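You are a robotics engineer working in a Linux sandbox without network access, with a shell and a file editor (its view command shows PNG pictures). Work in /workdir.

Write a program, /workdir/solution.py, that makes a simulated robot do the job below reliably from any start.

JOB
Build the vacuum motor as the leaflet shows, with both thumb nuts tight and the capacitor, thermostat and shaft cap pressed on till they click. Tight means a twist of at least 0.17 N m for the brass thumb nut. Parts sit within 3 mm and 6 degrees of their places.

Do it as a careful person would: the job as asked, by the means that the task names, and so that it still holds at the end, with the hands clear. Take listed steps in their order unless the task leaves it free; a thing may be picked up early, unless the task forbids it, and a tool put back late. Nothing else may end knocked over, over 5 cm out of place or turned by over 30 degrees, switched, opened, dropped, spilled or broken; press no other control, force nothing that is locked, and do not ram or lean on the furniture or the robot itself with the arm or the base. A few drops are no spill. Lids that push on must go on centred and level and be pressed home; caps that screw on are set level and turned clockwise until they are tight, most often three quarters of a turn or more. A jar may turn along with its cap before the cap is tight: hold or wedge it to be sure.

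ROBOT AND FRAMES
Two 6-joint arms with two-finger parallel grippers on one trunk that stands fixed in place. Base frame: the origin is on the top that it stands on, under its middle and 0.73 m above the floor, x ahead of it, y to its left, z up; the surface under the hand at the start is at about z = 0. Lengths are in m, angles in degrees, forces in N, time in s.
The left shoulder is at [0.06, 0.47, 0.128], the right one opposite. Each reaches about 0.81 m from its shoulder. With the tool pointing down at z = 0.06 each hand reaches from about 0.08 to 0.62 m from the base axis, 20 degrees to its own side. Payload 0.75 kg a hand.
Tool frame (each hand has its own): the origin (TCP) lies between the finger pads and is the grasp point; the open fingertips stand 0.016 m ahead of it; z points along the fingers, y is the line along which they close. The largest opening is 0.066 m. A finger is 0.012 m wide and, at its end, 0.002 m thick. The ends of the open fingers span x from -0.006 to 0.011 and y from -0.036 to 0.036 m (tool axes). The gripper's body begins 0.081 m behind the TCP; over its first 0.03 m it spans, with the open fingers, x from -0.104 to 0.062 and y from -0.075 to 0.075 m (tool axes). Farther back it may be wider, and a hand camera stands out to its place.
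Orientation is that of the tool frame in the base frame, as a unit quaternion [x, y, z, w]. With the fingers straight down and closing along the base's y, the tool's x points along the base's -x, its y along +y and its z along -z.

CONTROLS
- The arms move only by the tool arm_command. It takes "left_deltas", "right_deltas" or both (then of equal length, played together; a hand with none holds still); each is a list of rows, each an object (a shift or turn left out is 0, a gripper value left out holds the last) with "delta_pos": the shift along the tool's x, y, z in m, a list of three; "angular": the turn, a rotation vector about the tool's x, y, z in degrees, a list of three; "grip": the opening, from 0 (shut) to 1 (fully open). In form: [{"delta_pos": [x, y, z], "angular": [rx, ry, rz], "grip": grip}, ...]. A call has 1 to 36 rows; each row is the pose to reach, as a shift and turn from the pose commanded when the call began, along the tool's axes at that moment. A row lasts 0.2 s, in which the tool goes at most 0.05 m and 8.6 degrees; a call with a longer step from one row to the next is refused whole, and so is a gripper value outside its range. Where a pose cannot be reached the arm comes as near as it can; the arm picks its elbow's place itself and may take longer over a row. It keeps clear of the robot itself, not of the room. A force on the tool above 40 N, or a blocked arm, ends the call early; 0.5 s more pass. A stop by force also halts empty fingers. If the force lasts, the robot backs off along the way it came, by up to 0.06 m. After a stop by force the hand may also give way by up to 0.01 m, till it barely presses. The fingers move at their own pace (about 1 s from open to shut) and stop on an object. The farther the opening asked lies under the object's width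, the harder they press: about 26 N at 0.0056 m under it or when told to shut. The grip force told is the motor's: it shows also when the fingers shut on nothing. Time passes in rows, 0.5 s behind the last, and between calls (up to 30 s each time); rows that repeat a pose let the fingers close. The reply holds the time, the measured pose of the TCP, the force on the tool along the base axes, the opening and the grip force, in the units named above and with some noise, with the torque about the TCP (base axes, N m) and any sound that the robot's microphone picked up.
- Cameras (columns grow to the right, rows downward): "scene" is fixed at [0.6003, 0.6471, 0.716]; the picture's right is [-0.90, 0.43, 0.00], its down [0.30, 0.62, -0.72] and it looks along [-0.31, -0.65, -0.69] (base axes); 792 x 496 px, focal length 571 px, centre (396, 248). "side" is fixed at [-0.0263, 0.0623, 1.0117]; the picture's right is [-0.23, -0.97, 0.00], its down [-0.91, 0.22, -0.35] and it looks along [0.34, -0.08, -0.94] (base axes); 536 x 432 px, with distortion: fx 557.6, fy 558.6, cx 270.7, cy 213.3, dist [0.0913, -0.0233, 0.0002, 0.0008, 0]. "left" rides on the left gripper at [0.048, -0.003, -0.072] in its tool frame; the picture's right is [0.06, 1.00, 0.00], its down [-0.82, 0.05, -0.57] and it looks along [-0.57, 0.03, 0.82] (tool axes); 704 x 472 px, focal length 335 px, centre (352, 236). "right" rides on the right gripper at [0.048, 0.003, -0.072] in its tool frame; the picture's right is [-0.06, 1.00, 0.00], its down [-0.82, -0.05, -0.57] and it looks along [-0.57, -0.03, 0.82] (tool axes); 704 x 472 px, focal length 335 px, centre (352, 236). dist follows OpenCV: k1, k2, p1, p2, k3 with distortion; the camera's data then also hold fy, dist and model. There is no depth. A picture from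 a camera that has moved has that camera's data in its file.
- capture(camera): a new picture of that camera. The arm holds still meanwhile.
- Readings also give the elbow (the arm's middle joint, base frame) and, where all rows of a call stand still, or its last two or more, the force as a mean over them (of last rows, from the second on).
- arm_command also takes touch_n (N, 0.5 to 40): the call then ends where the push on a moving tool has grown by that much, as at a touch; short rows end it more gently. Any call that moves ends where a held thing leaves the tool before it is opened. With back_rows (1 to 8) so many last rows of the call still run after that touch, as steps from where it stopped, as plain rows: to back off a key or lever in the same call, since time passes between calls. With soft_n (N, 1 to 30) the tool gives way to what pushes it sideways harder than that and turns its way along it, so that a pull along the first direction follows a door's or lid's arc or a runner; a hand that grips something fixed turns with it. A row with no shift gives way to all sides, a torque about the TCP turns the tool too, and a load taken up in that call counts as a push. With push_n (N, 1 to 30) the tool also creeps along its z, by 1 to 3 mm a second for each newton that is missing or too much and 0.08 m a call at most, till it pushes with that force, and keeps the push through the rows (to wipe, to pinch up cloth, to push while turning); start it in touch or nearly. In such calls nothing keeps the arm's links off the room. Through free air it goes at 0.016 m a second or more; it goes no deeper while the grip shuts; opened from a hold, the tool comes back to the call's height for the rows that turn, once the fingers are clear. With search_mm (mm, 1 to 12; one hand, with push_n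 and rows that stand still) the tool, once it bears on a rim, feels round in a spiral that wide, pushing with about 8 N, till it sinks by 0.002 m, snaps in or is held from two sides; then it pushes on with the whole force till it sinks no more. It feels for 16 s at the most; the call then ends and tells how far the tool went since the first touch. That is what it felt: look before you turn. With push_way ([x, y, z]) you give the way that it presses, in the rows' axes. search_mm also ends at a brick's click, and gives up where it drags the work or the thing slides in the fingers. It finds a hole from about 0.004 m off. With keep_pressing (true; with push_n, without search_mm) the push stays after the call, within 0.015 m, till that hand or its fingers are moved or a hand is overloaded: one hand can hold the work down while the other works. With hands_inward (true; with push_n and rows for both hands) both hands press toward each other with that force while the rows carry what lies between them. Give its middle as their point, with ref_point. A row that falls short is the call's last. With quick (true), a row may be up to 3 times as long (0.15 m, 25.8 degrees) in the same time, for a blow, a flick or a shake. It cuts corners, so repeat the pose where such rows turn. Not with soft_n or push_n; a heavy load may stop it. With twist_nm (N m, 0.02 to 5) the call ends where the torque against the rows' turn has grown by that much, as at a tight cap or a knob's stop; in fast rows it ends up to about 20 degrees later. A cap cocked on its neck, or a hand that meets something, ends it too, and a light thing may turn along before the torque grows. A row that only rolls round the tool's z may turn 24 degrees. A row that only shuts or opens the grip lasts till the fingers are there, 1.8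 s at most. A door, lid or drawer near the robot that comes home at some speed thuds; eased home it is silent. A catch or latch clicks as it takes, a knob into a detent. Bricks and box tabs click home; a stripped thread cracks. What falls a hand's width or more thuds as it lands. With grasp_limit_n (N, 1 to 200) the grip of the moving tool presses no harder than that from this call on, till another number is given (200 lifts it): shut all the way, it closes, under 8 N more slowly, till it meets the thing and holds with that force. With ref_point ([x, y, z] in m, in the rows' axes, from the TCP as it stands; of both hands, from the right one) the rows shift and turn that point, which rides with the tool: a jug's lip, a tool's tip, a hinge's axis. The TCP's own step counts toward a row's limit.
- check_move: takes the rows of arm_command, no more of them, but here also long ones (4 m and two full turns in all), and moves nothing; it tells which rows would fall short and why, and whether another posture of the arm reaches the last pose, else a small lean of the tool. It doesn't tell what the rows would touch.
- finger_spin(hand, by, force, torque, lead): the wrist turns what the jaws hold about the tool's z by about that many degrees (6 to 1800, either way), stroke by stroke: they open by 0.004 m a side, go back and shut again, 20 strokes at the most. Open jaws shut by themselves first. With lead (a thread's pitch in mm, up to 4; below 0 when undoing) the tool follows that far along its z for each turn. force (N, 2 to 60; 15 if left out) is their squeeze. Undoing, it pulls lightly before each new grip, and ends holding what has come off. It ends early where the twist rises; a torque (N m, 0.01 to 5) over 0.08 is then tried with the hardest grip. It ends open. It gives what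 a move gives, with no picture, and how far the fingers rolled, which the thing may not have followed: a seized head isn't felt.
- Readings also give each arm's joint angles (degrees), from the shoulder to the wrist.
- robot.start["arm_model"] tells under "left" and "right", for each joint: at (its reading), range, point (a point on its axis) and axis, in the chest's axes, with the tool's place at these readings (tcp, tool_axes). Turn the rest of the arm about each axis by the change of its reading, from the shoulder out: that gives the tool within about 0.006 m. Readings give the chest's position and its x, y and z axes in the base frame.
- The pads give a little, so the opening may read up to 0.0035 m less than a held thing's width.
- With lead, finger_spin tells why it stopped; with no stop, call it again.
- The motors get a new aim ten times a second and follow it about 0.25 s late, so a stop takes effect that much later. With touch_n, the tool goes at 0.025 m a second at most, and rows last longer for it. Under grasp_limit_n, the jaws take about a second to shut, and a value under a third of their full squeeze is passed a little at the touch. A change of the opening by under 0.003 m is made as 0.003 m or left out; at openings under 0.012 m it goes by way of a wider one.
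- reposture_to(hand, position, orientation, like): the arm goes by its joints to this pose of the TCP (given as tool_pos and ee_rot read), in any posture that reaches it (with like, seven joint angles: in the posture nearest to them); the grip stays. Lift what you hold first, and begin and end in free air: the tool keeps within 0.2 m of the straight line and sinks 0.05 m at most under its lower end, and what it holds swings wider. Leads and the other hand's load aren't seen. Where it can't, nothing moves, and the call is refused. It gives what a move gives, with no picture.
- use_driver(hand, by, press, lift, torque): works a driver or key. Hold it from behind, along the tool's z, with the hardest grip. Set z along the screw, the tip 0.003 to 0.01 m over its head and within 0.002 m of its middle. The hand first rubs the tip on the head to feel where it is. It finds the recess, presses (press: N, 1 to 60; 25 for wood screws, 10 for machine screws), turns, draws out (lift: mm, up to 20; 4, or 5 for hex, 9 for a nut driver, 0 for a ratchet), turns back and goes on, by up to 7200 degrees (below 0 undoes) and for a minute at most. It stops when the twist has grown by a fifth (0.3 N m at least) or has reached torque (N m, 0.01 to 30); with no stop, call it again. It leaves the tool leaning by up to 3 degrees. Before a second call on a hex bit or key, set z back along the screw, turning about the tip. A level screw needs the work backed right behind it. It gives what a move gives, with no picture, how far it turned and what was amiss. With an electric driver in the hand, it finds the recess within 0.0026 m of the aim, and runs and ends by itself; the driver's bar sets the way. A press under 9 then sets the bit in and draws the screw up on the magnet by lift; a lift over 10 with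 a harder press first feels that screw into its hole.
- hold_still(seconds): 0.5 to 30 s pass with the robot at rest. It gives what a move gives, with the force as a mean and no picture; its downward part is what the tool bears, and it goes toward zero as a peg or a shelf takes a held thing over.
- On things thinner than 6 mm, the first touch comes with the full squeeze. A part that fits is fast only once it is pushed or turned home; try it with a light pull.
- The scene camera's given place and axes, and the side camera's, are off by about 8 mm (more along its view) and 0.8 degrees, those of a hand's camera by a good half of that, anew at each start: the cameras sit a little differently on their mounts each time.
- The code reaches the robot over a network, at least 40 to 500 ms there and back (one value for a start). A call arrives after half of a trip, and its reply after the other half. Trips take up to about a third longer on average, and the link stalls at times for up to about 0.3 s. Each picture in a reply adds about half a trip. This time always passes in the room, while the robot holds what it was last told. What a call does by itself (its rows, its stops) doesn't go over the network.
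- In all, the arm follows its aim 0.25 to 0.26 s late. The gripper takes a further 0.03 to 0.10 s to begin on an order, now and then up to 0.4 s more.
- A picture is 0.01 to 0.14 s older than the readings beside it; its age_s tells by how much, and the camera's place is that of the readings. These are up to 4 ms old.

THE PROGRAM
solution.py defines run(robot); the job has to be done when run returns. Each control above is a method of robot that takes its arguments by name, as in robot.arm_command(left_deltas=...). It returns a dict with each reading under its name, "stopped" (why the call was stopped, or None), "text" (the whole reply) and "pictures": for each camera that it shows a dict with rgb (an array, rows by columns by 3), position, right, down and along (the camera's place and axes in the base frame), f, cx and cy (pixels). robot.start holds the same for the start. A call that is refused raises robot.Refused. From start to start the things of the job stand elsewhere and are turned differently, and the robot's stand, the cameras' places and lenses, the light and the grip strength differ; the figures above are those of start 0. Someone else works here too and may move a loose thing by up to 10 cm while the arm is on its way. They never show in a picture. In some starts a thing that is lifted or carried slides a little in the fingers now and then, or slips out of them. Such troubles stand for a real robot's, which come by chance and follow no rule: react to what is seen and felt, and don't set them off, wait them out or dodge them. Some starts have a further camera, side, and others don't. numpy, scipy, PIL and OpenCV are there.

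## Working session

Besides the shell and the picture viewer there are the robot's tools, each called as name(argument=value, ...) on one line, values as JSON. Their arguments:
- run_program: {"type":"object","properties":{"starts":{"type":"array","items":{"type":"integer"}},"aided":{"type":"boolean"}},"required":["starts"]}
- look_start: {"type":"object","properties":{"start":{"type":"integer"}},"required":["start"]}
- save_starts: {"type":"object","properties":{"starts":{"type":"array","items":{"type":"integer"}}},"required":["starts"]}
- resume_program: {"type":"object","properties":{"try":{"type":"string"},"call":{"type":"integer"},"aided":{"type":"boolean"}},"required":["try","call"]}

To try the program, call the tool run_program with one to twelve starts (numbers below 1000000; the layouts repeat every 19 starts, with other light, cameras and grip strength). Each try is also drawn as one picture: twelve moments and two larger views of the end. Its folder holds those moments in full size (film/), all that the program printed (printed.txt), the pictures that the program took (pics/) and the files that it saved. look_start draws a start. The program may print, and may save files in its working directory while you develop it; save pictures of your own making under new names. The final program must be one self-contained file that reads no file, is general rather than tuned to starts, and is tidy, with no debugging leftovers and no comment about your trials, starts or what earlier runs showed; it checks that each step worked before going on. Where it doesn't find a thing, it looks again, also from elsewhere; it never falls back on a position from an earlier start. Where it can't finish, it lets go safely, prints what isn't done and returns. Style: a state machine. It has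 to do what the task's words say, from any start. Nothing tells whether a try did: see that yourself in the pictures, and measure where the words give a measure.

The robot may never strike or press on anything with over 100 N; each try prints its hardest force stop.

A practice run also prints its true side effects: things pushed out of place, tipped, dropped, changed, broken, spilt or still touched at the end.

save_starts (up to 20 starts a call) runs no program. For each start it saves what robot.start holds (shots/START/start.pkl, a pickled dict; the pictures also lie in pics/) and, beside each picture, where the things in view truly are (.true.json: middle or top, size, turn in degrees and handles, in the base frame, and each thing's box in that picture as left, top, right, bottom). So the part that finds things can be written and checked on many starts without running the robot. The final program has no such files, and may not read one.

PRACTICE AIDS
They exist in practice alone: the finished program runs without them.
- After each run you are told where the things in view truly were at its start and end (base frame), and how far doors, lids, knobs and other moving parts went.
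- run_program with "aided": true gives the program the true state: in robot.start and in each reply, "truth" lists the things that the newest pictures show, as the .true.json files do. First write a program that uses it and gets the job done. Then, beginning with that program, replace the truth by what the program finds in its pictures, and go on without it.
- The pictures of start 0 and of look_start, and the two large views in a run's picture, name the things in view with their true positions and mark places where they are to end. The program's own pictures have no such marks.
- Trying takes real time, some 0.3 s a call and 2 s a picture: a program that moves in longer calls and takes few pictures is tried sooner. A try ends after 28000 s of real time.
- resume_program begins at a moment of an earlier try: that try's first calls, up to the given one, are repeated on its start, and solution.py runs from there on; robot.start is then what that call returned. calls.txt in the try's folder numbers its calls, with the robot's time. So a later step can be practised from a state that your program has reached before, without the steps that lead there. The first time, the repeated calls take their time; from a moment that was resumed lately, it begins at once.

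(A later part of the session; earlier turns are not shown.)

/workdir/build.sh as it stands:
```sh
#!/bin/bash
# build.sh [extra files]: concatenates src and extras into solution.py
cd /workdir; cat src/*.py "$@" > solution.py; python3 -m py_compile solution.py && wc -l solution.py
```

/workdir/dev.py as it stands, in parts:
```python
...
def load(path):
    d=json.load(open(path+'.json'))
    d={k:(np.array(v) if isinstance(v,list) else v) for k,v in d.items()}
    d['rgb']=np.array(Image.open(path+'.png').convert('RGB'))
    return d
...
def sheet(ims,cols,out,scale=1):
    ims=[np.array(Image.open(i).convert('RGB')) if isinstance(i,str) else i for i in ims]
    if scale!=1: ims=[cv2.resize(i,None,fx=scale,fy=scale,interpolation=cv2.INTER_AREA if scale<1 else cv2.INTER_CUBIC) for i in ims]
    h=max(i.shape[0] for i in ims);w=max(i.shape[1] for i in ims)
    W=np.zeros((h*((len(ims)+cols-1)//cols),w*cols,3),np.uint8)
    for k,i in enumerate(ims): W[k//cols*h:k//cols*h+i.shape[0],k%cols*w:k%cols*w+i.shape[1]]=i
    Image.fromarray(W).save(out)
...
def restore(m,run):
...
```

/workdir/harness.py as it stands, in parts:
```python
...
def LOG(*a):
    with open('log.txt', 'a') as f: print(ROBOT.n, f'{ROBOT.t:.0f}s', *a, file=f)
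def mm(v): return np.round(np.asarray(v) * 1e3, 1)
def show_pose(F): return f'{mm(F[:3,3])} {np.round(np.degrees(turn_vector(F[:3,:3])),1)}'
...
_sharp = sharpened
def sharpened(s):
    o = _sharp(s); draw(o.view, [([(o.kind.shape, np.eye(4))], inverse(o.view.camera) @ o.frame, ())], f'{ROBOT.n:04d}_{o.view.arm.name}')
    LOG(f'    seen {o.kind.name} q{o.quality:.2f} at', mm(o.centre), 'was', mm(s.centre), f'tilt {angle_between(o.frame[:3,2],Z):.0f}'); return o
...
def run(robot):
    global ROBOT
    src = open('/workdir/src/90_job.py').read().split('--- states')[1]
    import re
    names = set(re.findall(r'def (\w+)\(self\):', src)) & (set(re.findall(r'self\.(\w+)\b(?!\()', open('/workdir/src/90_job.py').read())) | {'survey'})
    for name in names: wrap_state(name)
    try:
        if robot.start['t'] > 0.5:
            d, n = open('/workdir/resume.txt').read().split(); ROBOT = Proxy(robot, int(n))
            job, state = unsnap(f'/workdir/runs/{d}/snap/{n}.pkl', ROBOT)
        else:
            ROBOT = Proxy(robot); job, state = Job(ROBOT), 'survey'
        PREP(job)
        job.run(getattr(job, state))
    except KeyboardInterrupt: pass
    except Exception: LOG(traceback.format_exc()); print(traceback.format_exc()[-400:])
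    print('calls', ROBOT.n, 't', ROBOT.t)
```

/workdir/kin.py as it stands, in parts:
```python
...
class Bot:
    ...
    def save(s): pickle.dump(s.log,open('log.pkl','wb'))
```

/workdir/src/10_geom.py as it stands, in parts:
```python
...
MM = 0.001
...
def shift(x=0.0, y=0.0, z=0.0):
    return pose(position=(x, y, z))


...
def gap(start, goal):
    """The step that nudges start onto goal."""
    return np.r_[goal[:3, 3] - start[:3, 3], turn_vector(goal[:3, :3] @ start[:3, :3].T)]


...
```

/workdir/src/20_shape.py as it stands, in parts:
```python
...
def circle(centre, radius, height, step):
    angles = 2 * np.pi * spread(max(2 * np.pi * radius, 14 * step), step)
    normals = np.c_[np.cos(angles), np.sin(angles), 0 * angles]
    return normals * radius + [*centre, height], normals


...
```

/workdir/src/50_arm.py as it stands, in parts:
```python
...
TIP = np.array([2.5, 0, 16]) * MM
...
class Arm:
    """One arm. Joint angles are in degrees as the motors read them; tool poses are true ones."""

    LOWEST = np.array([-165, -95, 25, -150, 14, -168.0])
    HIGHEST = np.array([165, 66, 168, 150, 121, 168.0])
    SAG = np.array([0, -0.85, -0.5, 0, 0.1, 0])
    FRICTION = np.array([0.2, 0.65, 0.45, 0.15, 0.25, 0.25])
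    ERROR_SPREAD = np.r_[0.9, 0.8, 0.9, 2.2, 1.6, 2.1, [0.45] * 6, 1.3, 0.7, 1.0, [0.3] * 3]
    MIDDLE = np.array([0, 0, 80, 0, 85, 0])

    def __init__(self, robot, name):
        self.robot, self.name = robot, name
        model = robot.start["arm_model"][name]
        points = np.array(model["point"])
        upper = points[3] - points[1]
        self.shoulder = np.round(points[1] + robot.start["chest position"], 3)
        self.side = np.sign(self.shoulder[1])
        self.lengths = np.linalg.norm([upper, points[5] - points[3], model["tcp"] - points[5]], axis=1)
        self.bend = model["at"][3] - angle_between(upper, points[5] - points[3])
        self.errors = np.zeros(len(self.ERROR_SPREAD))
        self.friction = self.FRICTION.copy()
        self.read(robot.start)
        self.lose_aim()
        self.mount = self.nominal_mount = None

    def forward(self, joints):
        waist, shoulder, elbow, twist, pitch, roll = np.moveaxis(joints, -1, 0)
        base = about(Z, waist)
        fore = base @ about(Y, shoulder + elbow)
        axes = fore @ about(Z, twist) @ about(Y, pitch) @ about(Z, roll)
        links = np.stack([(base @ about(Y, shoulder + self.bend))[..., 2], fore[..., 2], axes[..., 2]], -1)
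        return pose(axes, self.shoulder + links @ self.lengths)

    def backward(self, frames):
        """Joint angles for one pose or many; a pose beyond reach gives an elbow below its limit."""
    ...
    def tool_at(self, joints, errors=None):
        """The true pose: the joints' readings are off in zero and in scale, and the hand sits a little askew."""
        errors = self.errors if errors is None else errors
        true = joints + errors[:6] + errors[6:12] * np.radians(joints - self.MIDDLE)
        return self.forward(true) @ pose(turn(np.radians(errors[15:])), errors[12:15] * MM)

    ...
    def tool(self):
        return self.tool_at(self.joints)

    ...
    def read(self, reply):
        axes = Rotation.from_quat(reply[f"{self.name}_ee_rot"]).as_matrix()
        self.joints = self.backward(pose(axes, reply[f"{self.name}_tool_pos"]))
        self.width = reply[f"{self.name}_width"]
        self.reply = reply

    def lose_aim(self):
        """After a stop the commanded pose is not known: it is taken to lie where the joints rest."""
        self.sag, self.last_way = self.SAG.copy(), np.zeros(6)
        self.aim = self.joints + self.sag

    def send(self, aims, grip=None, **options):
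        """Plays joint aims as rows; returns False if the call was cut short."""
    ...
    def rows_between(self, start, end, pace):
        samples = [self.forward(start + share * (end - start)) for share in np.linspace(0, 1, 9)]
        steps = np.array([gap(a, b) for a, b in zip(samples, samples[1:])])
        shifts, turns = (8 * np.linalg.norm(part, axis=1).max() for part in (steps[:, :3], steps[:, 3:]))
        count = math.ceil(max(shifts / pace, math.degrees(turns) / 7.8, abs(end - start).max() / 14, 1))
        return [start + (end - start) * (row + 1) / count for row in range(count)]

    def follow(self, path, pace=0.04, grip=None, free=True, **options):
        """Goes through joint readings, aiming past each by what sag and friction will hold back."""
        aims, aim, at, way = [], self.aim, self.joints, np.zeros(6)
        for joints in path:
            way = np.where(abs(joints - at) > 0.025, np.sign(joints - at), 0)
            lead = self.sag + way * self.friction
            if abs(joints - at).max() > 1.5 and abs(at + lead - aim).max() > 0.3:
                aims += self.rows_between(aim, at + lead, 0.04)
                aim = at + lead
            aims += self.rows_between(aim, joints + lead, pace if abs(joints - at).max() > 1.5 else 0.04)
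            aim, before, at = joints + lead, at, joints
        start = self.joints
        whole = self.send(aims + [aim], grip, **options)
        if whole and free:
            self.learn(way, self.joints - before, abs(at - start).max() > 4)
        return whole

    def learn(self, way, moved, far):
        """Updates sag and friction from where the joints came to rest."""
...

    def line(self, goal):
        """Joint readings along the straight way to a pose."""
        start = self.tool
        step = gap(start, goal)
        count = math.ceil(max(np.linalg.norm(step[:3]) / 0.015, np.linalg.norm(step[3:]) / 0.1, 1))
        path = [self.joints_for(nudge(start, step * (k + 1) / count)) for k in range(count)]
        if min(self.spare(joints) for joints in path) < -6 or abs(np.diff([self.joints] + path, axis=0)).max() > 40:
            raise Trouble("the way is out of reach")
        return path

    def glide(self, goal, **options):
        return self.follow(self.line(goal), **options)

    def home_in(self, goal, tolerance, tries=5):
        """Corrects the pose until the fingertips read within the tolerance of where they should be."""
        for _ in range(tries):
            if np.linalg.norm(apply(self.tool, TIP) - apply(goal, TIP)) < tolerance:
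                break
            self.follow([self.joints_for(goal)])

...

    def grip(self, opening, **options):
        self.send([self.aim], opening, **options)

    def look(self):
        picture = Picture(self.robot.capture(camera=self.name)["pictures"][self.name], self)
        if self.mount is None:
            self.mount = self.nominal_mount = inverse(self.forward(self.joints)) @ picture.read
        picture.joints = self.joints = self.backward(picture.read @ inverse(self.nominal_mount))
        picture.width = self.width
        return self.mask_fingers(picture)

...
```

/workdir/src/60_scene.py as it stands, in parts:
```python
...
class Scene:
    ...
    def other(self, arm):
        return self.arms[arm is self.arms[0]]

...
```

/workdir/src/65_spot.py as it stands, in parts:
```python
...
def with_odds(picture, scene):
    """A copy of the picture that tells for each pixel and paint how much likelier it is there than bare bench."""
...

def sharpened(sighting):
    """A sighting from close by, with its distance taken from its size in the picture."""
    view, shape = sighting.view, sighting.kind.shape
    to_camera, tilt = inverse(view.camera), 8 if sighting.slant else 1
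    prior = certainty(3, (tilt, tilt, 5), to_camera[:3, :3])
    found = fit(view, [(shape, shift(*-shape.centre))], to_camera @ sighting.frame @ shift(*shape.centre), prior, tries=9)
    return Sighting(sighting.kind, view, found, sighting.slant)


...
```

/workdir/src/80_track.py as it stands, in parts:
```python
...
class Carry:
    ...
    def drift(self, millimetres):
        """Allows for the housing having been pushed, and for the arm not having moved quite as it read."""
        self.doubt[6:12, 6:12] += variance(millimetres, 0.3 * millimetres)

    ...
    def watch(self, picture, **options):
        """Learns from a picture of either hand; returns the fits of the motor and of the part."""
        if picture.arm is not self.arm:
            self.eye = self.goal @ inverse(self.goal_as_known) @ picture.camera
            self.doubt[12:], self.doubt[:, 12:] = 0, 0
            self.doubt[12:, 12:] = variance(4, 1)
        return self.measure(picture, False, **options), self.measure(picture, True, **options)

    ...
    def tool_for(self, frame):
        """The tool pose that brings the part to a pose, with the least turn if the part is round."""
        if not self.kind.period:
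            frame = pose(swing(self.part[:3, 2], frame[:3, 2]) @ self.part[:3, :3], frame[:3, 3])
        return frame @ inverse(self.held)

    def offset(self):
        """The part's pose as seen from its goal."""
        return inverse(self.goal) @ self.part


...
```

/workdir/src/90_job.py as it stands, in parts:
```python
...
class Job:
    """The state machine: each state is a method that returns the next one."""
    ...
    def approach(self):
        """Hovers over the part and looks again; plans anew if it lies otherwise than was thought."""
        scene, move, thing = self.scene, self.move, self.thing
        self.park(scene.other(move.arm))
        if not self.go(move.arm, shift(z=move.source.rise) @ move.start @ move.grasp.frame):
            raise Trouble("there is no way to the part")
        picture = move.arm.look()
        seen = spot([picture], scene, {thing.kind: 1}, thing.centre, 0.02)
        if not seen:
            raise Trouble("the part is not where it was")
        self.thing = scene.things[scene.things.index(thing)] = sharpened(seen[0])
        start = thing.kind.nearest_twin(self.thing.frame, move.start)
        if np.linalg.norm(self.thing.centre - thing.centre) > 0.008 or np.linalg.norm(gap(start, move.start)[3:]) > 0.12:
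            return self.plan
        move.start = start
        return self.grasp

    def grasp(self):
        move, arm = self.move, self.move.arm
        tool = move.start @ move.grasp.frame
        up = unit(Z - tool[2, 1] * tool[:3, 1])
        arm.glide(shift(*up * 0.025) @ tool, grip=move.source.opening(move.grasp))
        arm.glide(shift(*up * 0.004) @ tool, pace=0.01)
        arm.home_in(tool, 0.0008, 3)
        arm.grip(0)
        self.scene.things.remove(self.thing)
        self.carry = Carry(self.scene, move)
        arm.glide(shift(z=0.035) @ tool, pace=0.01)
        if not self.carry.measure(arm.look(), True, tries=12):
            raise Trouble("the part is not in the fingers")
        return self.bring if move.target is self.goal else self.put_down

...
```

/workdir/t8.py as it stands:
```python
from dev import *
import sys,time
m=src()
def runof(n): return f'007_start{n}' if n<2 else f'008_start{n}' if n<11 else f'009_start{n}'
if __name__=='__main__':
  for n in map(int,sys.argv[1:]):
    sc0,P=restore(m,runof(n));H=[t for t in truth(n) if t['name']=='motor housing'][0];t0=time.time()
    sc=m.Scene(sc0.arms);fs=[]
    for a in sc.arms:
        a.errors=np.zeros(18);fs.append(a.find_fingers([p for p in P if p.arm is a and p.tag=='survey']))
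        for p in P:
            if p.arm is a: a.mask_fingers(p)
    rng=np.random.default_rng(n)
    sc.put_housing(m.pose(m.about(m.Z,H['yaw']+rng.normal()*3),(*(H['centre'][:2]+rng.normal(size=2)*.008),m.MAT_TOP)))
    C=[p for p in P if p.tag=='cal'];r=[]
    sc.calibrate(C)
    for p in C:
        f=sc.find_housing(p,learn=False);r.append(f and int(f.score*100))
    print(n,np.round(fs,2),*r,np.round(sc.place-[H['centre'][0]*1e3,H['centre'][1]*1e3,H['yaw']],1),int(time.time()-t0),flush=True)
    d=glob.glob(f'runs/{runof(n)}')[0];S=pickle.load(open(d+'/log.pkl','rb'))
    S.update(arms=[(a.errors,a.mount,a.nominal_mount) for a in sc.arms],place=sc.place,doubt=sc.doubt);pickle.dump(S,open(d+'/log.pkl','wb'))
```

View /workdir/v/a.png

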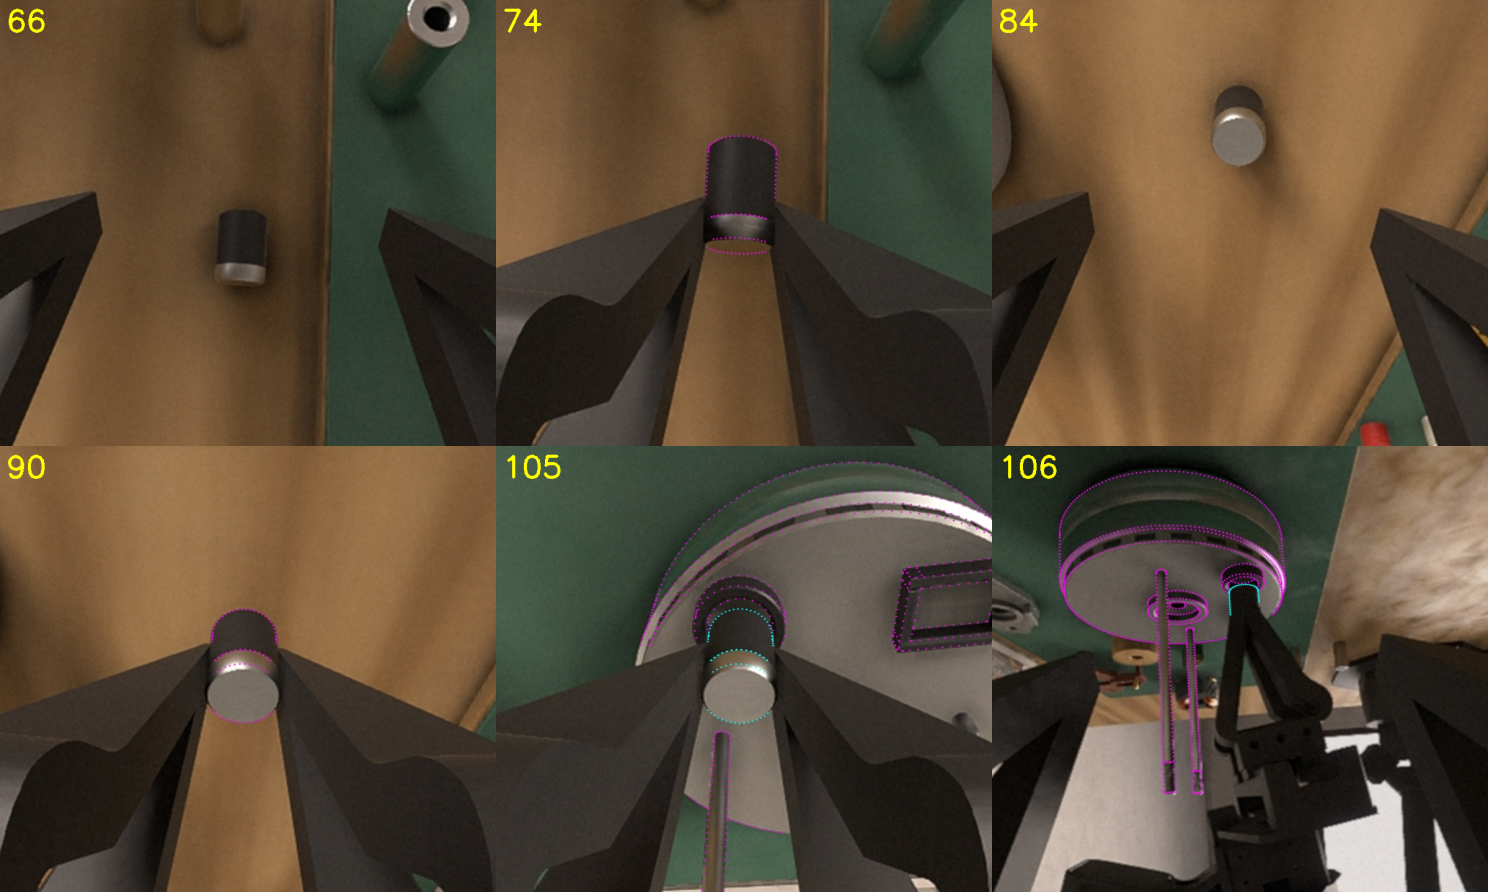

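```bash
cd /workdir && cat > exp.py <<'EOF'
def insert(self):
    c=self.carry;a=c.arm;a.glide(shift(z=.03)@a.tool);D=[]
    base=a.joints+a.sag
    def go(aim,rows=2):
        a.send([aim]*rows);D.append(np.r_[aim-base,a.joints-base,a.reply['left_contact_force']])
    s=np.array([1,-1,1,1,-1,1.])
    for k in list(np.arange(0,1.2,.04))+[1.2]*4+list(np.arange(1.2,-1.2,-.08))+list(np.arange(-1.2,1.2,.2)): go(base+k*s)
    for k in (1.4,-1.4,1.4,-1.4,1.4,-1.4,1.4,-1.4): go(base+k*s);go(base+k*s,6)
    np.save('D.npy',D)
Job.insert=insert
EOF
echo "010_start2 92" > resume.txt; ./build.sh harness.py exp.py
```

```text
1873 solution.py
```

resume_program(try="010_start2", call=92)

```text
start 2: the program ran to its end; ended at 366 s after 93 calls; force stops 0; side effects: mo thermostat is still touched; picture: runs/011_start2/film.png
truly, at the start (base frame, m): motor housing middle [0.318, 0.085, 0.092], turned -90.0 degrees; ball bearing middle [0.28, 0.214, 0.018], turned -18.0 degrees; ball bearing middle [0.374, -0.283, 0.018], turned 163.0 degrees; long steel spacer middle [0.175, 0.339, 0.016], turned -57.0 degrees; short nylon spacer middle [0.258, -0.179, 0.022], turned 114.0 degrees; long steel spacer middle [0.233, 0.31, 0.028], turned 87.0 degrees; short nylon spacer middle [0.398, -0.225, 0.022], turned 7.0 degrees; field coil middle [0.365, 0.412, 0.03], turned -96.0 degrees; armature middle [0.359, -0.046, 0.031], turned -71.0 degrees; brush plate middle [0.458, 0.3, 0.029], turned -90.0 degrees; carbon brush middle [0.345, 0.279, 0.021], turned -30.0 degrees; carbon brush middle [0.428, -0.134, 0.021], turned -139.0 degrees; end bracket middle [0.471, 0.138, 0.019], turned -107.0 degrees; cooling fan middle [0.331, -0.159, 0.024], turned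 30.0 degrees; brass thumb nut middle [0.225, -0.065, 0.023], turned -51.0 degrees; brass thumb nut middle [0.484, -0.182, 0.023], turned 90.0 degrees
truly, at the end (base frame, m): motor housing middle [0.318, 0.085, 0.092], turned -90.0 degrees; ball bearing middle [0.28, 0.214, 0.018], turned -18.0 degrees; ball bearing middle [0.374, -0.283, 0.018], turned 163.0 degrees; long steel spacer middle [0.175, 0.339, 0.016], turned -57.0 degrees; short nylon spacer middle [0.258, -0.179, 0.022], turned 114.0 degrees; long steel spacer middle [0.233, 0.31, 0.028], turned 87.0 degrees; short nylon spacer middle [0.398, -0.225, 0.022], turned 7.0 degrees; field coil middle [0.365, 0.412, 0.03], turned -96.0 degrees; armature middle [0.359, -0.046, 0.031], turned -71.0 degrees; brush plate middle [0.458, 0.3, 0.029], turned -90.0 degrees; carbon brush middle [0.345, 0.279, 0.021], turned -30.0 degrees; carbon brush middle [0.428, -0.134, 0.021], turned -139.0 degrees; end bracket middle [0.471, 0.138, 0.019], turned -107.0 degrees; cooling fan middle [0.331, -0.159, 0.024], turned 30.0 degrees; brass thumb nut middle [0.225, -0.065, 0.023], turned -51.0 degrees; brass thumb nut middle [0.484, -0.182, 0.023], turned 90.0 degrees
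calls 185 t 365.9
```

```bash
cd /workdir && cat > plot.py <<'EOF'
import numpy as np,cv2
def plot(series,w=700,h=260,title=''):
    im=np.full((h,w,3),255,np.uint8);lo=min(np.min(s) for s in series);hi=max(np.max(s) for s in series)+1e-9
    Y=lambda v:int(h-10-(v-lo)/(hi-lo)*(h-20))
    st=10**np.floor(np.log10((hi-lo)/2))
    if (hi-lo)/st<5: st/=2
    for g in np.arange(np.ceil(lo/st),hi/st)*st: cv2.line(im,(0,Y(g)),(w,Y(g)),(225,225,225));cv2.putText(im,f'{g:.2g}',(0,Y(g)),0,.35,(0,0,0))
    for s,c in zip(series,[(255,0,0),(0,0,255),(0,150,0),(0,0,0)]):
        P=np.array([(int(25+i/len(s)*(w-30)),Y(v)) for i,v in enumerate(s)]);cv2.polylines(im,[P],False,c,1,cv2.LINE_AA)
        for p in P: cv2.circle(im,tuple(map(int,p)),2,c,-1)
    cv2.putText(im,title,(60,14),0,.5,(0,0,0));return im
EOF
python3 -c "
from dev import *;from plot import plot
D=np.load('runs/011_start2/D.npy')
sheet([plot([D[:,j],D[:,6+j],D[:,j]-D[:,6+j]],title=str(j)) for j in range(6)],2,'v/a.png')"
```

```text
(no output)
```

View /workdir/v/a.png

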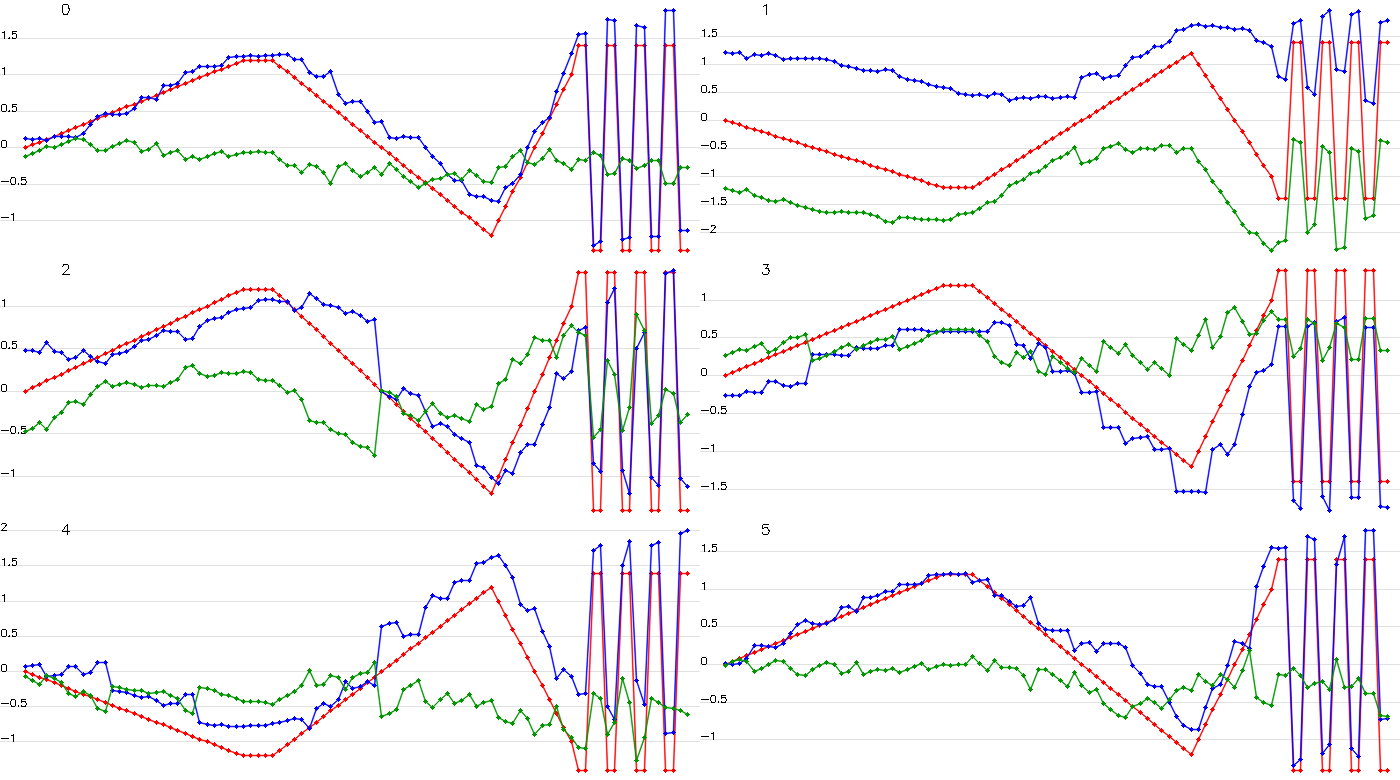

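```bash
cd /workdir && cat > exp.py <<'EOF'
def insert(self):
    c=self.carry;a=c.arm;a.glide(shift(z=.03)@a.tool);D=[]
    B=a.forward(a.aim)
    def go(F,rows=2):
        a.send([a.backward(F)]*rows);D.append(np.r_[gap(B,F),gap(B,a.forward(a.joints)),a.aim,a.joints,a.reply['left_contact_force'],a.reply['left_moment'],a.reply['left_joint angles']])
    for k in range(8): go(B)
    for k in range(12): go(shift(x=(k%2)*1e-4)@B)
    for k in list(range(0,20))+list(range(20,-20,-1)): go(shift(x=k*4e-4)@B)
    for k in list(range(0,20)): go(shift(x=-.008,z=-k*1e-3)@B)
    np.save('D.npy',D);print(a.reply['text'])
Job.insert=insert
EOF
./build.sh harness.py exp.py
```

```text
1874 solution.py
```

resume_program(try="010_start2", call=92)

```text
start 2: the program ran to its end; ended at 371 s after 101 calls; force stops 0; side effects: mo thermostat is still touched; picture: runs/012_start2/film.png
truly, at the start (base frame, m): motor housing middle [0.318, 0.085, 0.092], turned -90.0 degrees; ball bearing middle [0.28, 0.214, 0.018], turned -18.0 degrees; ball bearing middle [0.374, -0.283, 0.018], turned 163.0 degrees; long steel spacer middle [0.175, 0.339, 0.016], turned -57.0 degrees; short nylon spacer middle [0.258, -0.179, 0.022], turned 114.0 degrees; long steel spacer middle [0.233, 0.31, 0.028], turned 87.0 degrees; short nylon spacer middle [0.398, -0.225, 0.022], turned 7.0 degrees; field coil middle [0.365, 0.412, 0.03], turned -96.0 degrees; armature middle [0.359, -0.046, 0.031], turned -71.0 degrees; brush plate middle [0.458, 0.3, 0.029], turned -90.0 degrees; carbon brush middle [0.345, 0.279, 0.021], turned -30.0 degrees; carbon brush middle [0.428, -0.134, 0.021], turned -139.0 degrees; end bracket middle [0.471, 0.138, 0.019], turned -107.0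 degrees; cooling fan middle [0.331, -0.159, 0.024], turned 30.0 degrees; brass thumb nut middle [0.225, -0.065, 0.023], turned -51.0 degrees; brass thumb nut middle [0.484, -0.182, 0.023], turned 90.0 degrees
truly, at the end (base frame, m): motor housing middle [0.318, 0.085, 0.092], turned -90.0 degrees; ball bearing middle [0.28, 0.214, 0.018], turned -18.0 degrees; ball bearing middle [0.374, -0.283, 0.018], turned 163.0 degrees; long steel spacer middle [0.175, 0.339, 0.016], turned -57.0 degrees; short nylon spacer middle [0.258, -0.179, 0.022], turned 114.0 degrees; long steel spacer middle [0.233, 0.31, 0.028], turned 87.0 degrees; short nylon spacer middle [0.398, -0.225, 0.022], turned 7.0 degrees; field coil middle [0.365, 0.412, 0.03], turned -96.0 degrees; armature middle [0.359, -0.046, 0.031], turned -71.0 degrees; brush plate middle [0.458, 0.3, 0.029], turned -90.0 degrees; carbon brush middle [0.345, 0.279, 0.021], turned -30.0 degrees; carbon brush middle [0.428, -0.134, 0.021], turned -139.0 degrees; end bracket middle [0.471, 0.138, 0.019], turned -107.0 degrees; cooling fan middle [0.331, -0.159, 0.024], turned 30.0 degrees; brass thumb nut middle [0.225, -0.065, 0.023], turned -51.0 degrees; brass thumb nut middle [0.484, -0.182, 0.023], turned 90.0 degrees
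t: 370.7
left_tool_pos: [0.2733, 0.0536, 0.1269]
left_ee_rot: [0.092, 0.989, -0.008, 0.113]
left_contact_force: [0.4, -1.9, 3.7]
left_moment: [0.19, 0.16, 0.09]
left_width: 0.0146
left_finger_force: 33.1
left_joint angles: [67.6, 18.4, 0.0, 85.5, -11.8, 69.5, 60.3]
left_elbow: [0.118, 0.3299, 0.3941]
right_tool_pos: [0.2698, -0.0675, 0.1499]
right_ee_rot: [-0.649, 0.655, 0.268, 0.278]
right_contact_force: [-0.3, 0.0, 0.0]
right_moment: [0.0, 0.05, -0.03]
right_width: 0.066
right_finger_force: 0.0
right_joint angles: [51.6, 1.1, 0.0, 116.1, 49.6, 34.4, -72.9]
right_elbow: [0.1012, -0.419, 0.427]
left joints allow a turn about the tool's z of: [230.0, -110.0]
chest position: [-0.0002, -0.0, 0.1282]
chest axes: [[1.0, 0.0, 0.0], [0.0, 1.0, 0.0], [0.0, 0.0, 1.0]]
calls 193 t 370.7
```

```bash
cd /workdir && cat runs/012_start2/printed.txt; python3 -c "
from dev import *;from plot import plot
D=np.load('runs/012_start2/D.npy');k=[1e3]*3+[57.3]*3
sheet([plot([D[:,j]*k[j],(D[:,6+j]-D[0,6+j])*k[j]],title='xyzRPY'[j],w=500,h=220) for j in range(6)]+[plot([D[:,12+j]-D[0,12+j],D[:,18+j]-D[0,18+j]],title=f'j{j}',w=500,h=220) for j in range(6)]+[plot([D[:,24+j]],title=f'F{j}',w=500,h=220) for j in range(3)],3,'v/a.png')"
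```

```text
t: 370.7
left_tool_pos: [0.2733, 0.0536, 0.1269]
left_ee_rot: [0.092, 0.989, -0.008, 0.113]
left_contact_force: [0.4, -1.9, 3.7]
left_moment: [0.19, 0.16, 0.09]
left_width: 0.0146
left_finger_force: 33.1
left_joint angles: [67.6, 18.4, 0.0, 85.5, -11.8, 69.5, 60.3]
left_elbow: [0.118, 0.3299, 0.3941]
right_tool_pos: [0.2698, -0.0675, 0.1499]
right_ee_rot: [-0.649, 0.655, 0.268, 0.278]
right_contact_force: [-0.3, 0.0, 0.0]
right_moment: [0.0, 0.05, -0.03]
right_width: 0.066
right_finger_force: 0.0
right_joint angles: [51.6, 1.1, 0.0, 116.1, 49.6, 34.4, -72.9]
right_elbow: [0.1012, -0.419, 0.427]
left joints allow a turn about the tool's z of: [230.0, -110.0]
chest position: [-0.0002, -0.0, 0.1282]
chest axes: [[1.0, 0.0, 0.0], [0.0, 1.0, 0.0], [0.0, 0.0, 1.0]]
calls 193 t 370.7
```

View /workdir/v/a.png

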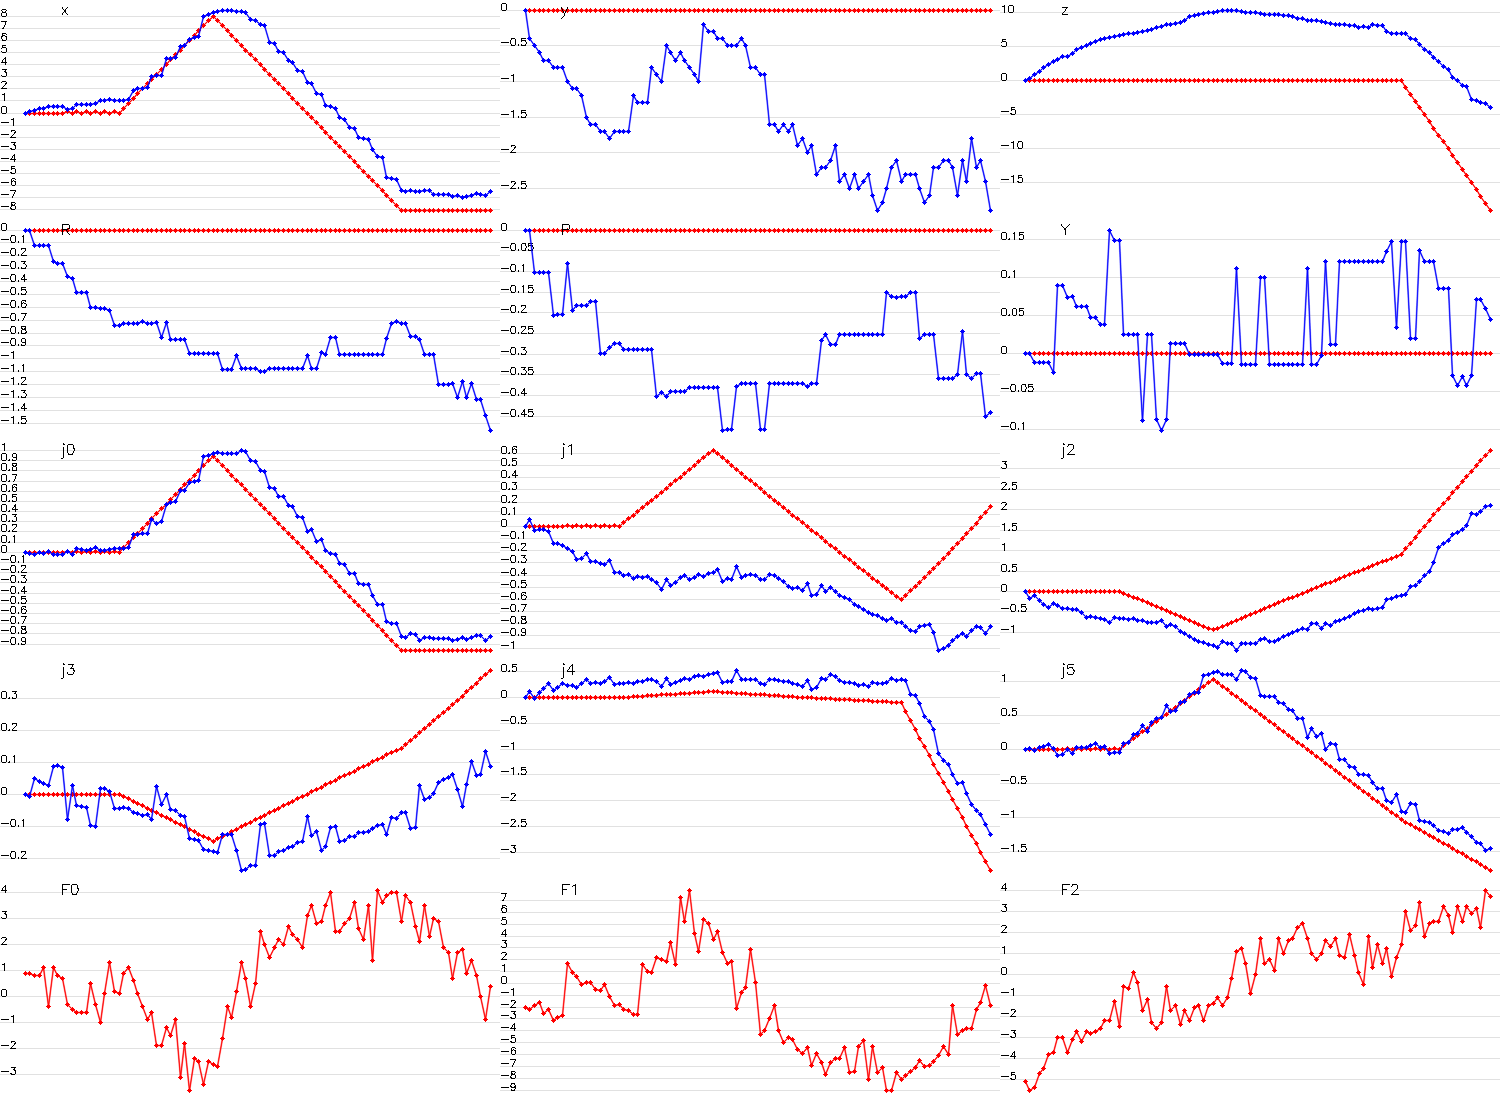

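```bash
cd /workdir && cat > t22.py <<'EOF'
from t8 import *;from plot import plot
sc,P=restore(m,runof(2));a=sc.arms[0]
D=np.load('runs/012_start2/D.npy');T=[]
for d in D:
    q=d[18:24];F=a.forward(q);J=np.array([m.gap(F,a.forward(q+e)) for e in np.eye(6)*1e-3])/np.radians(1e-3);T.append(-J@d[24:30])
T=np.array(T);E=D[:,12:18]-D[:,18:24];ims=[]
for j in range(6):
    k,b=np.polyfit(T[:,j],E[:,j],1);print(j,'deg/Nm %.2f sag %.2f res %.3f'%(k,b,np.std(E[:,j]-k*T[:,j]-b)))
    ims.append(plot([E[:,j],k*T[:,j]+b],title=str(j)))
sheet(ims,2,'v/a.png')
EOF
python3 t22.py
```

```text
0 deg/Nm 0.06 sag -0.19 res 0.127
1 deg/Nm 0.12 sag -1.18 res 0.261
2 deg/Nm 0.18 sag -0.44 res 0.166
3 deg/Nm -0.38 sag 0.31 res 0.099
4 deg/Nm -0.04 sag 0.02 res 0.150
5 deg/Nm 0.89 sag -0.25 res 0.153
```

View /workdir/v/a.png

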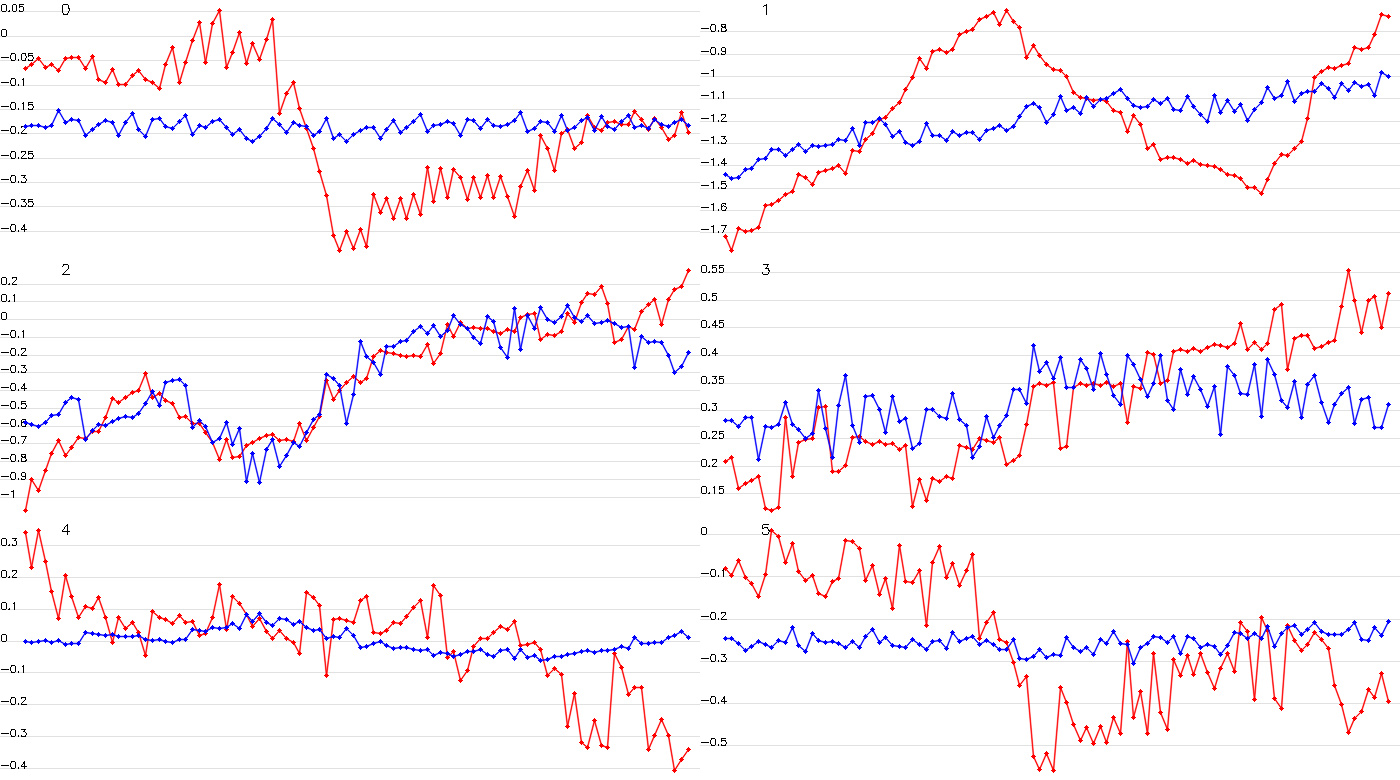

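```bash
cd /workdir && python3 - <<'EOF'
p='src/50_arm.py';s=open(p).read()
a=s.index('    def follow(');b=s.index('    def line(')
s=s[:a]+'''    def follow(self, path, pace=0.04, grip=None, free=True, **options):
        """Goes through joint readings, aiming past each by what sag and friction will hold back."""
        aims, aim, at = [], self.aim, self.joints
        for joints in path:
            way = np.clip((joints - at) / 0.1, -1, 1)
            lead = self.sag + way * self.FRICTION
            if abs(at + lead - aim).max() > 0.3:
                aims += self.rows_between(aim, at + lead, 0.04)
                aim = at + lead
            aims += self.rows_between(aim, joints + lead, pace)
            aim, at = joints + lead, joints
        self.way = way
        whole = self.send(aims + [aim], grip, **options)
        if whole and free:
            self.sag = self.sag + 0.8 * (path[-1] - self.joints)
        return whole

'''+s[b:]
a=s.index('    def home_in(');b=s.index('    def grip(')
s=s[:a]+'''    def steer(self, goal, point=TIP):
        """One small step toward a pose, judged at a point of the hand. The wrist, which is finest, goes sideways."""
        def at(tool):
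            return tool @ shift(*point)

        here = at(self.tool)
        rates = np.array([gap(here, at(self.tool_at(self.joints + 0.01 * each))) for each in np.eye(6)]).T / 0.01
        miss = gap(here, at(goal))
        if np.linalg.norm(miss[:2]) > 0.0025 or np.linalg.norm(miss[3:5]) > math.radians(1):
            change = np.linalg.solve(rates, miss)
        else:
            change = np.linalg.solve(rates, miss * [0, 0, 1, 0, 0, abs(miss[5]) > 0.004])
            wrist = rates[:2, 3:5]
            change[3:5] += np.linalg.solve(wrist.T @ wrist + (0.5 * MM) ** 2 * np.eye(2), wrist.T @ miss[:2])
        way = np.where(abs(change) > 0.04, np.sign(change), self.way)
        aim, self.way = self.aim + change + 0.7 * (way - self.way) * self.FRICTION, way
        return self.send(self.rows_between(self.aim, aim, 0.01) + [aim])

    def relax(self):
        """Stops pressing."""
        self.way = np.zeros(6)
        self.send(self.rows_between(self.aim, self.joints + self.sag, 0.02))

'''+s[b:]
s=s.replace("        self.friction = self.FRICTION.copy()\n","").replace("self.sag, self.last_way = self.SAG.copy(), np.zeros(6)","self.sag, self.way = self.SAG.copy(), np.zeros(6)")
s=s.replace("FRICTION = np.array([0.2, 0.65, 0.45, 0.15, 0.25, 0.25])","FRICTION = np.array([0.19, 0.62, 0.48, 0.14, 0.24, 0.22])")
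open(p,'w').write(s)
p='src/90_job.py';s=open(p).read()
s=s.replace("        arm.home_in(tool, 0.0008, 3)\n","        arm.steer(shift(*up * 0.001) @ tool)\n        arm.steer(tool)\n")
s=s.replace("sharpened(seen[0])","sharpened(seen[0], with_odds(picture, scene))")
open(p,'w').write(s)
p='src/65_spot.py';s=open(p).read()
s=s.replace("def sharpened(sighting):","def sharpened(sighting, view):").replace("view, shape = sighting.view, sighting.kind.shape","shape = sighting.kind.shape")
open(p,'w').write(s)
p='harness.py';s=open(p).read()
s=s.replace("def sharpened(s):","def sharpened(s, v):").replace("_sharp(s)","_sharp(s, v)")
open(p,'w').write(s)
EOF
cat > exp.py <<'EOF'
def PREP(job):
    for a in job.arms: a.way=np.zeros(6)
def insert(self):
    c=self.carry;a=c.arm;h=self.scene.other(a)
    for k in range(2):
        c.drift(.2)
        for w in (a,h): c.watch(w.look(),tries=9,slide=20 if k==0 else 0)
    for rep in range(4):
        a.glide(c.tool_for(c.goal@shift(z=.03)))
        a.glide(c.tool_for(c.goal@shift(z=.014)));LOG('glide',show_pose(c.offset()))
        for z in (12,11,10,9,8,7,6,5,4,1):
            a.steer(c.tool_for(c.goal@shift(z=z*MM)),c.held[:3,3]);LOG(z,show_pose(c.offset()))
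Job.insert=insert
EOF
./build.sh harness.py exp.py
```

```text
1877 solution.py
```

resume_program(try="010_start2", call=92)

```text
start 2: the program ran to its end; ended at 305 s after 52 calls; force stops 0; side effects: mo thermostat is still touched; picture: runs/013_start2/film.png
truly, at the start (base frame, m): motor housing middle [0.318, 0.085, 0.092], turned -90.0 degrees; ball bearing middle [0.28, 0.214, 0.018], turned -18.0 degrees; ball bearing middle [0.374, -0.283, 0.018], turned 163.0 degrees; long steel spacer middle [0.175, 0.339, 0.016], turned -57.0 degrees; short nylon spacer middle [0.258, -0.179, 0.022], turned 114.0 degrees; long steel spacer middle [0.233, 0.31, 0.028], turned 87.0 degrees; short nylon spacer middle [0.398, -0.225, 0.022], turned 7.0 degrees; field coil middle [0.365, 0.412, 0.03], turned -96.0 degrees; armature middle [0.359, -0.046, 0.031], turned -71.0 degrees; brush plate middle [0.458, 0.3, 0.029], turned -90.0 degrees; carbon brush middle [0.345, 0.279, 0.021], turned -30.0 degrees; carbon brush middle [0.428, -0.134, 0.021], turned -139.0 degrees; end bracket middle [0.471, 0.138, 0.019], turned -107.0 degrees; cooling fan middle [0.331, -0.159, 0.024], turned 30.0 degrees; brass thumb nut middle [0.225, -0.065, 0.023], turned -51.0 degrees; brass thumb nut middle [0.484, -0.182, 0.023], turned 90.0 degrees
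truly, at the end (base frame, m): motor housing middle [0.318, 0.085, 0.092], turned -90.0 degrees; ball bearing middle [0.28, 0.214, 0.018], turned -18.0 degrees; ball bearing middle [0.374, -0.283, 0.018], turned 163.0 degrees; long steel spacer middle [0.175, 0.339, 0.016], turned -57.0 degrees; short nylon spacer middle [0.258, -0.179, 0.022], turned 114.0 degrees; long steel spacer middle [0.233, 0.31, 0.028], turned 87.0 degrees; short nylon spacer middle [0.398, -0.225, 0.022], turned 7.0 degrees; field coil middle [0.365, 0.412, 0.03], turned -96.0 degrees; armature middle [0.359, -0.046, 0.031], turned -71.0 degrees; brush plate middle [0.458, 0.3, 0.029], turned -90.0 degrees; carbon brush middle [0.345, 0.279, 0.021], turned -30.0 degrees; carbon brush middle [0.428, -0.134, 0.021], turned -139.0 degrees; end bracket middle [0.471, 0.138, 0.019], turned -107.0 degrees; cooling fan middle [0.331, -0.159, 0.024], turned 30.0 degrees; brass thumb nut middle [0.225, -0.065, 0.023], turned -51.0 degrees; brass thumb nut middle [0.484, -0.182, 0.023], turned 90.0 degrees
calls 144 t 304.5
```

```bash
cd /workdir && grep -v fit runs/013_start2/log.txt
```

```text
92 0s INSERT thermostat cpu2
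98 239s glide [ 0.3  0.  15.7] [-0.1  0.1  0.1]
99 240s 12 [ 0.2 -0.7 12.1] [-0.1  0.1  0.2]
100 242s 11 [-0.7  0.6  9.2] [0.2 0.1 0.2]
101 243s 10 [ 0.6 -0.7  9.3] [-0.2 -0.4  0.1]
102 244s 9 [ 0.3 -0.5  9.6] [-0.1 -0.3  0.2]
103 246s 8 [-1.   1.5  7.8] [ 0.2 -0.   0.2]
104 248s 7 [-0.7  1.1  7.1] [ 0.1 -0.1  0.3]
105 249s 6 [ 0.1 -0.5  6.3] [-0.2 -0.3  0.1]
106 250s 5 [ 0.4 -1.5  6.2] [-0.3 -0.4  0.1]
107 252s 4 [ 0.5 -0.6  4.2] [-0.2 -0.4  0.1]
108 253s 1 [ 0.1 -0.2  0.8] [ 0.  -0.3  0.2]
110 256s glide [-0.4 -0.1 15.3] [-0.5 -0.2  0.2]
111 258s 12 [ 0.1 -0.1 11.7] [-0.5 -0.1  0.3]
112 259s 11 [ 0.3 -0.1 10.8] [-0.5 -0.1  0.2]
113 261s 10 [-0.5  0.7  8.9] [-0.3  0.   0.2]
114 262s 9 [-0.5  0.8  8.6] [-0.3  0.   0.2]
115 263s 8 [ 0.2 -0.2  8.6] [-0.6 -0.1  0.2]
116 265s 7 [ 0.5 -0.6  7.2] [-0.8 -0.3  0.2]
117 266s 6 [ 0.5 -0.6  6.9] [-0.7 -0.3  0.2]
118 268s 5 [0.5 0.5 5.2] [-0.5 -0.2  0.6]
119 269s 4 [-0.9 -0.1  2.5] [-0.6  0.2  0.5]
120 270s 1 [ 0.6 -0.   1.7] [-0.6 -0.2  0.5]
122 274s glide [-0.8 -0.5 15.7] [-0.2  0.1  0.6]
123 275s 12 [-0.4 -0.1 11.9] [-0.1 -0.   0.6]
124 276s 11 [-0.1 -0.1 10.1] [0.  0.1 0.5]
125 278s 10 [0.9 0.2 9.8] [ 0.1 -0.2  0.4]
126 279s 9 [0.3 0.7 8.2] [ 0.2 -0.   0.4]
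127 280s 8 [0.1 1.  7.5] [ 0.2 -0.   0.3]
128 282s 7 [-1.6  0.2  7.3] [-0.   0.4  0.7]
129 283s 6 [ 0.3 -0.2  6.5] [-0.2 -0.1  0.6]
130 285s 5 [ 0.6 -1.3  5.4] [-0.5 -0.2  0.4]
131 286s 4 [0.  0.1 5. ] [-0.  -0.1  0.3]
132 287s 1 [0.  0.1 1.5] [0.2 0.1 0.3]
134 291s glide [-0.3 -0.  14.3] [-0.3 -0.2  0.3]
135 292s 12 [-0.5  0.1 12.7] [-0.4 -0.2  0.2]
136 294s 11 [-0.4 -0.2 11.4] [-0.4 -0.2  0.2]
137 295s 10 [-0.2 -0.4 10.4] [-0.4 -0.2  0.1]
138 296s 9 [-0.2  0.2  8. ] [-0.3 -0.2  0.1]
139 298s 8 [0.7 0.6 7.4] [-0.2 -0.5  0.1]
140 299s 7 [0.2 0.5 7.1] [-0.2 -0.4  0.2]
141 300s 6 [-0.2  0.3  6.4] [-0.2 -0.4  0.2]
142 302s 5 [ 0.3 -1.   5.8] [-0.6 -0.5  0.2]
143 303s 4 [-0.4  0.4  3.2] [-0.3 -0.4  0.2]
144 304s 1 [-0.1  0.1  1.3] [-0.3 -0.4  0.1]
```

```bash
cd /workdir && cat > exp.py <<'EOF'
def PREP(job):
    for a in job.arms: a.way=np.zeros(6)
def insert(self):
    c=self.carry;a=c.arm
    a.glide(shift(z=.02)@a.tool);a.glide(shift(z=-.012)@a.tool);a.relax()
    for j in (3,4,0):
        out=[]
        for d in (.09,.09,.09,-.09,-.09,-.09,-.09,.18,.18,-.18,-.18,.18,-.18,.35,-.35,.35,-.35):
            T=a.tool;r=(a.tool_at(a.joints+.01*np.eye(6)[j])[:3,3]-T[:3,3])/.01
            a.send([a.aim+d*np.eye(6)[j]]*2);mv=a.tool[:3,3]-T[:3,3];got=mv@r/(r@r)
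            out.append(f'{d:+.2f}>{got:+.2f}({1e3*np.linalg.norm((mv-got*r)[:2]):.1f})')
        LOG(j,mm(r),*out)
Job.insert=insert
EOF
./build.sh harness.py exp.py
```

```text
1877 solution.py
```

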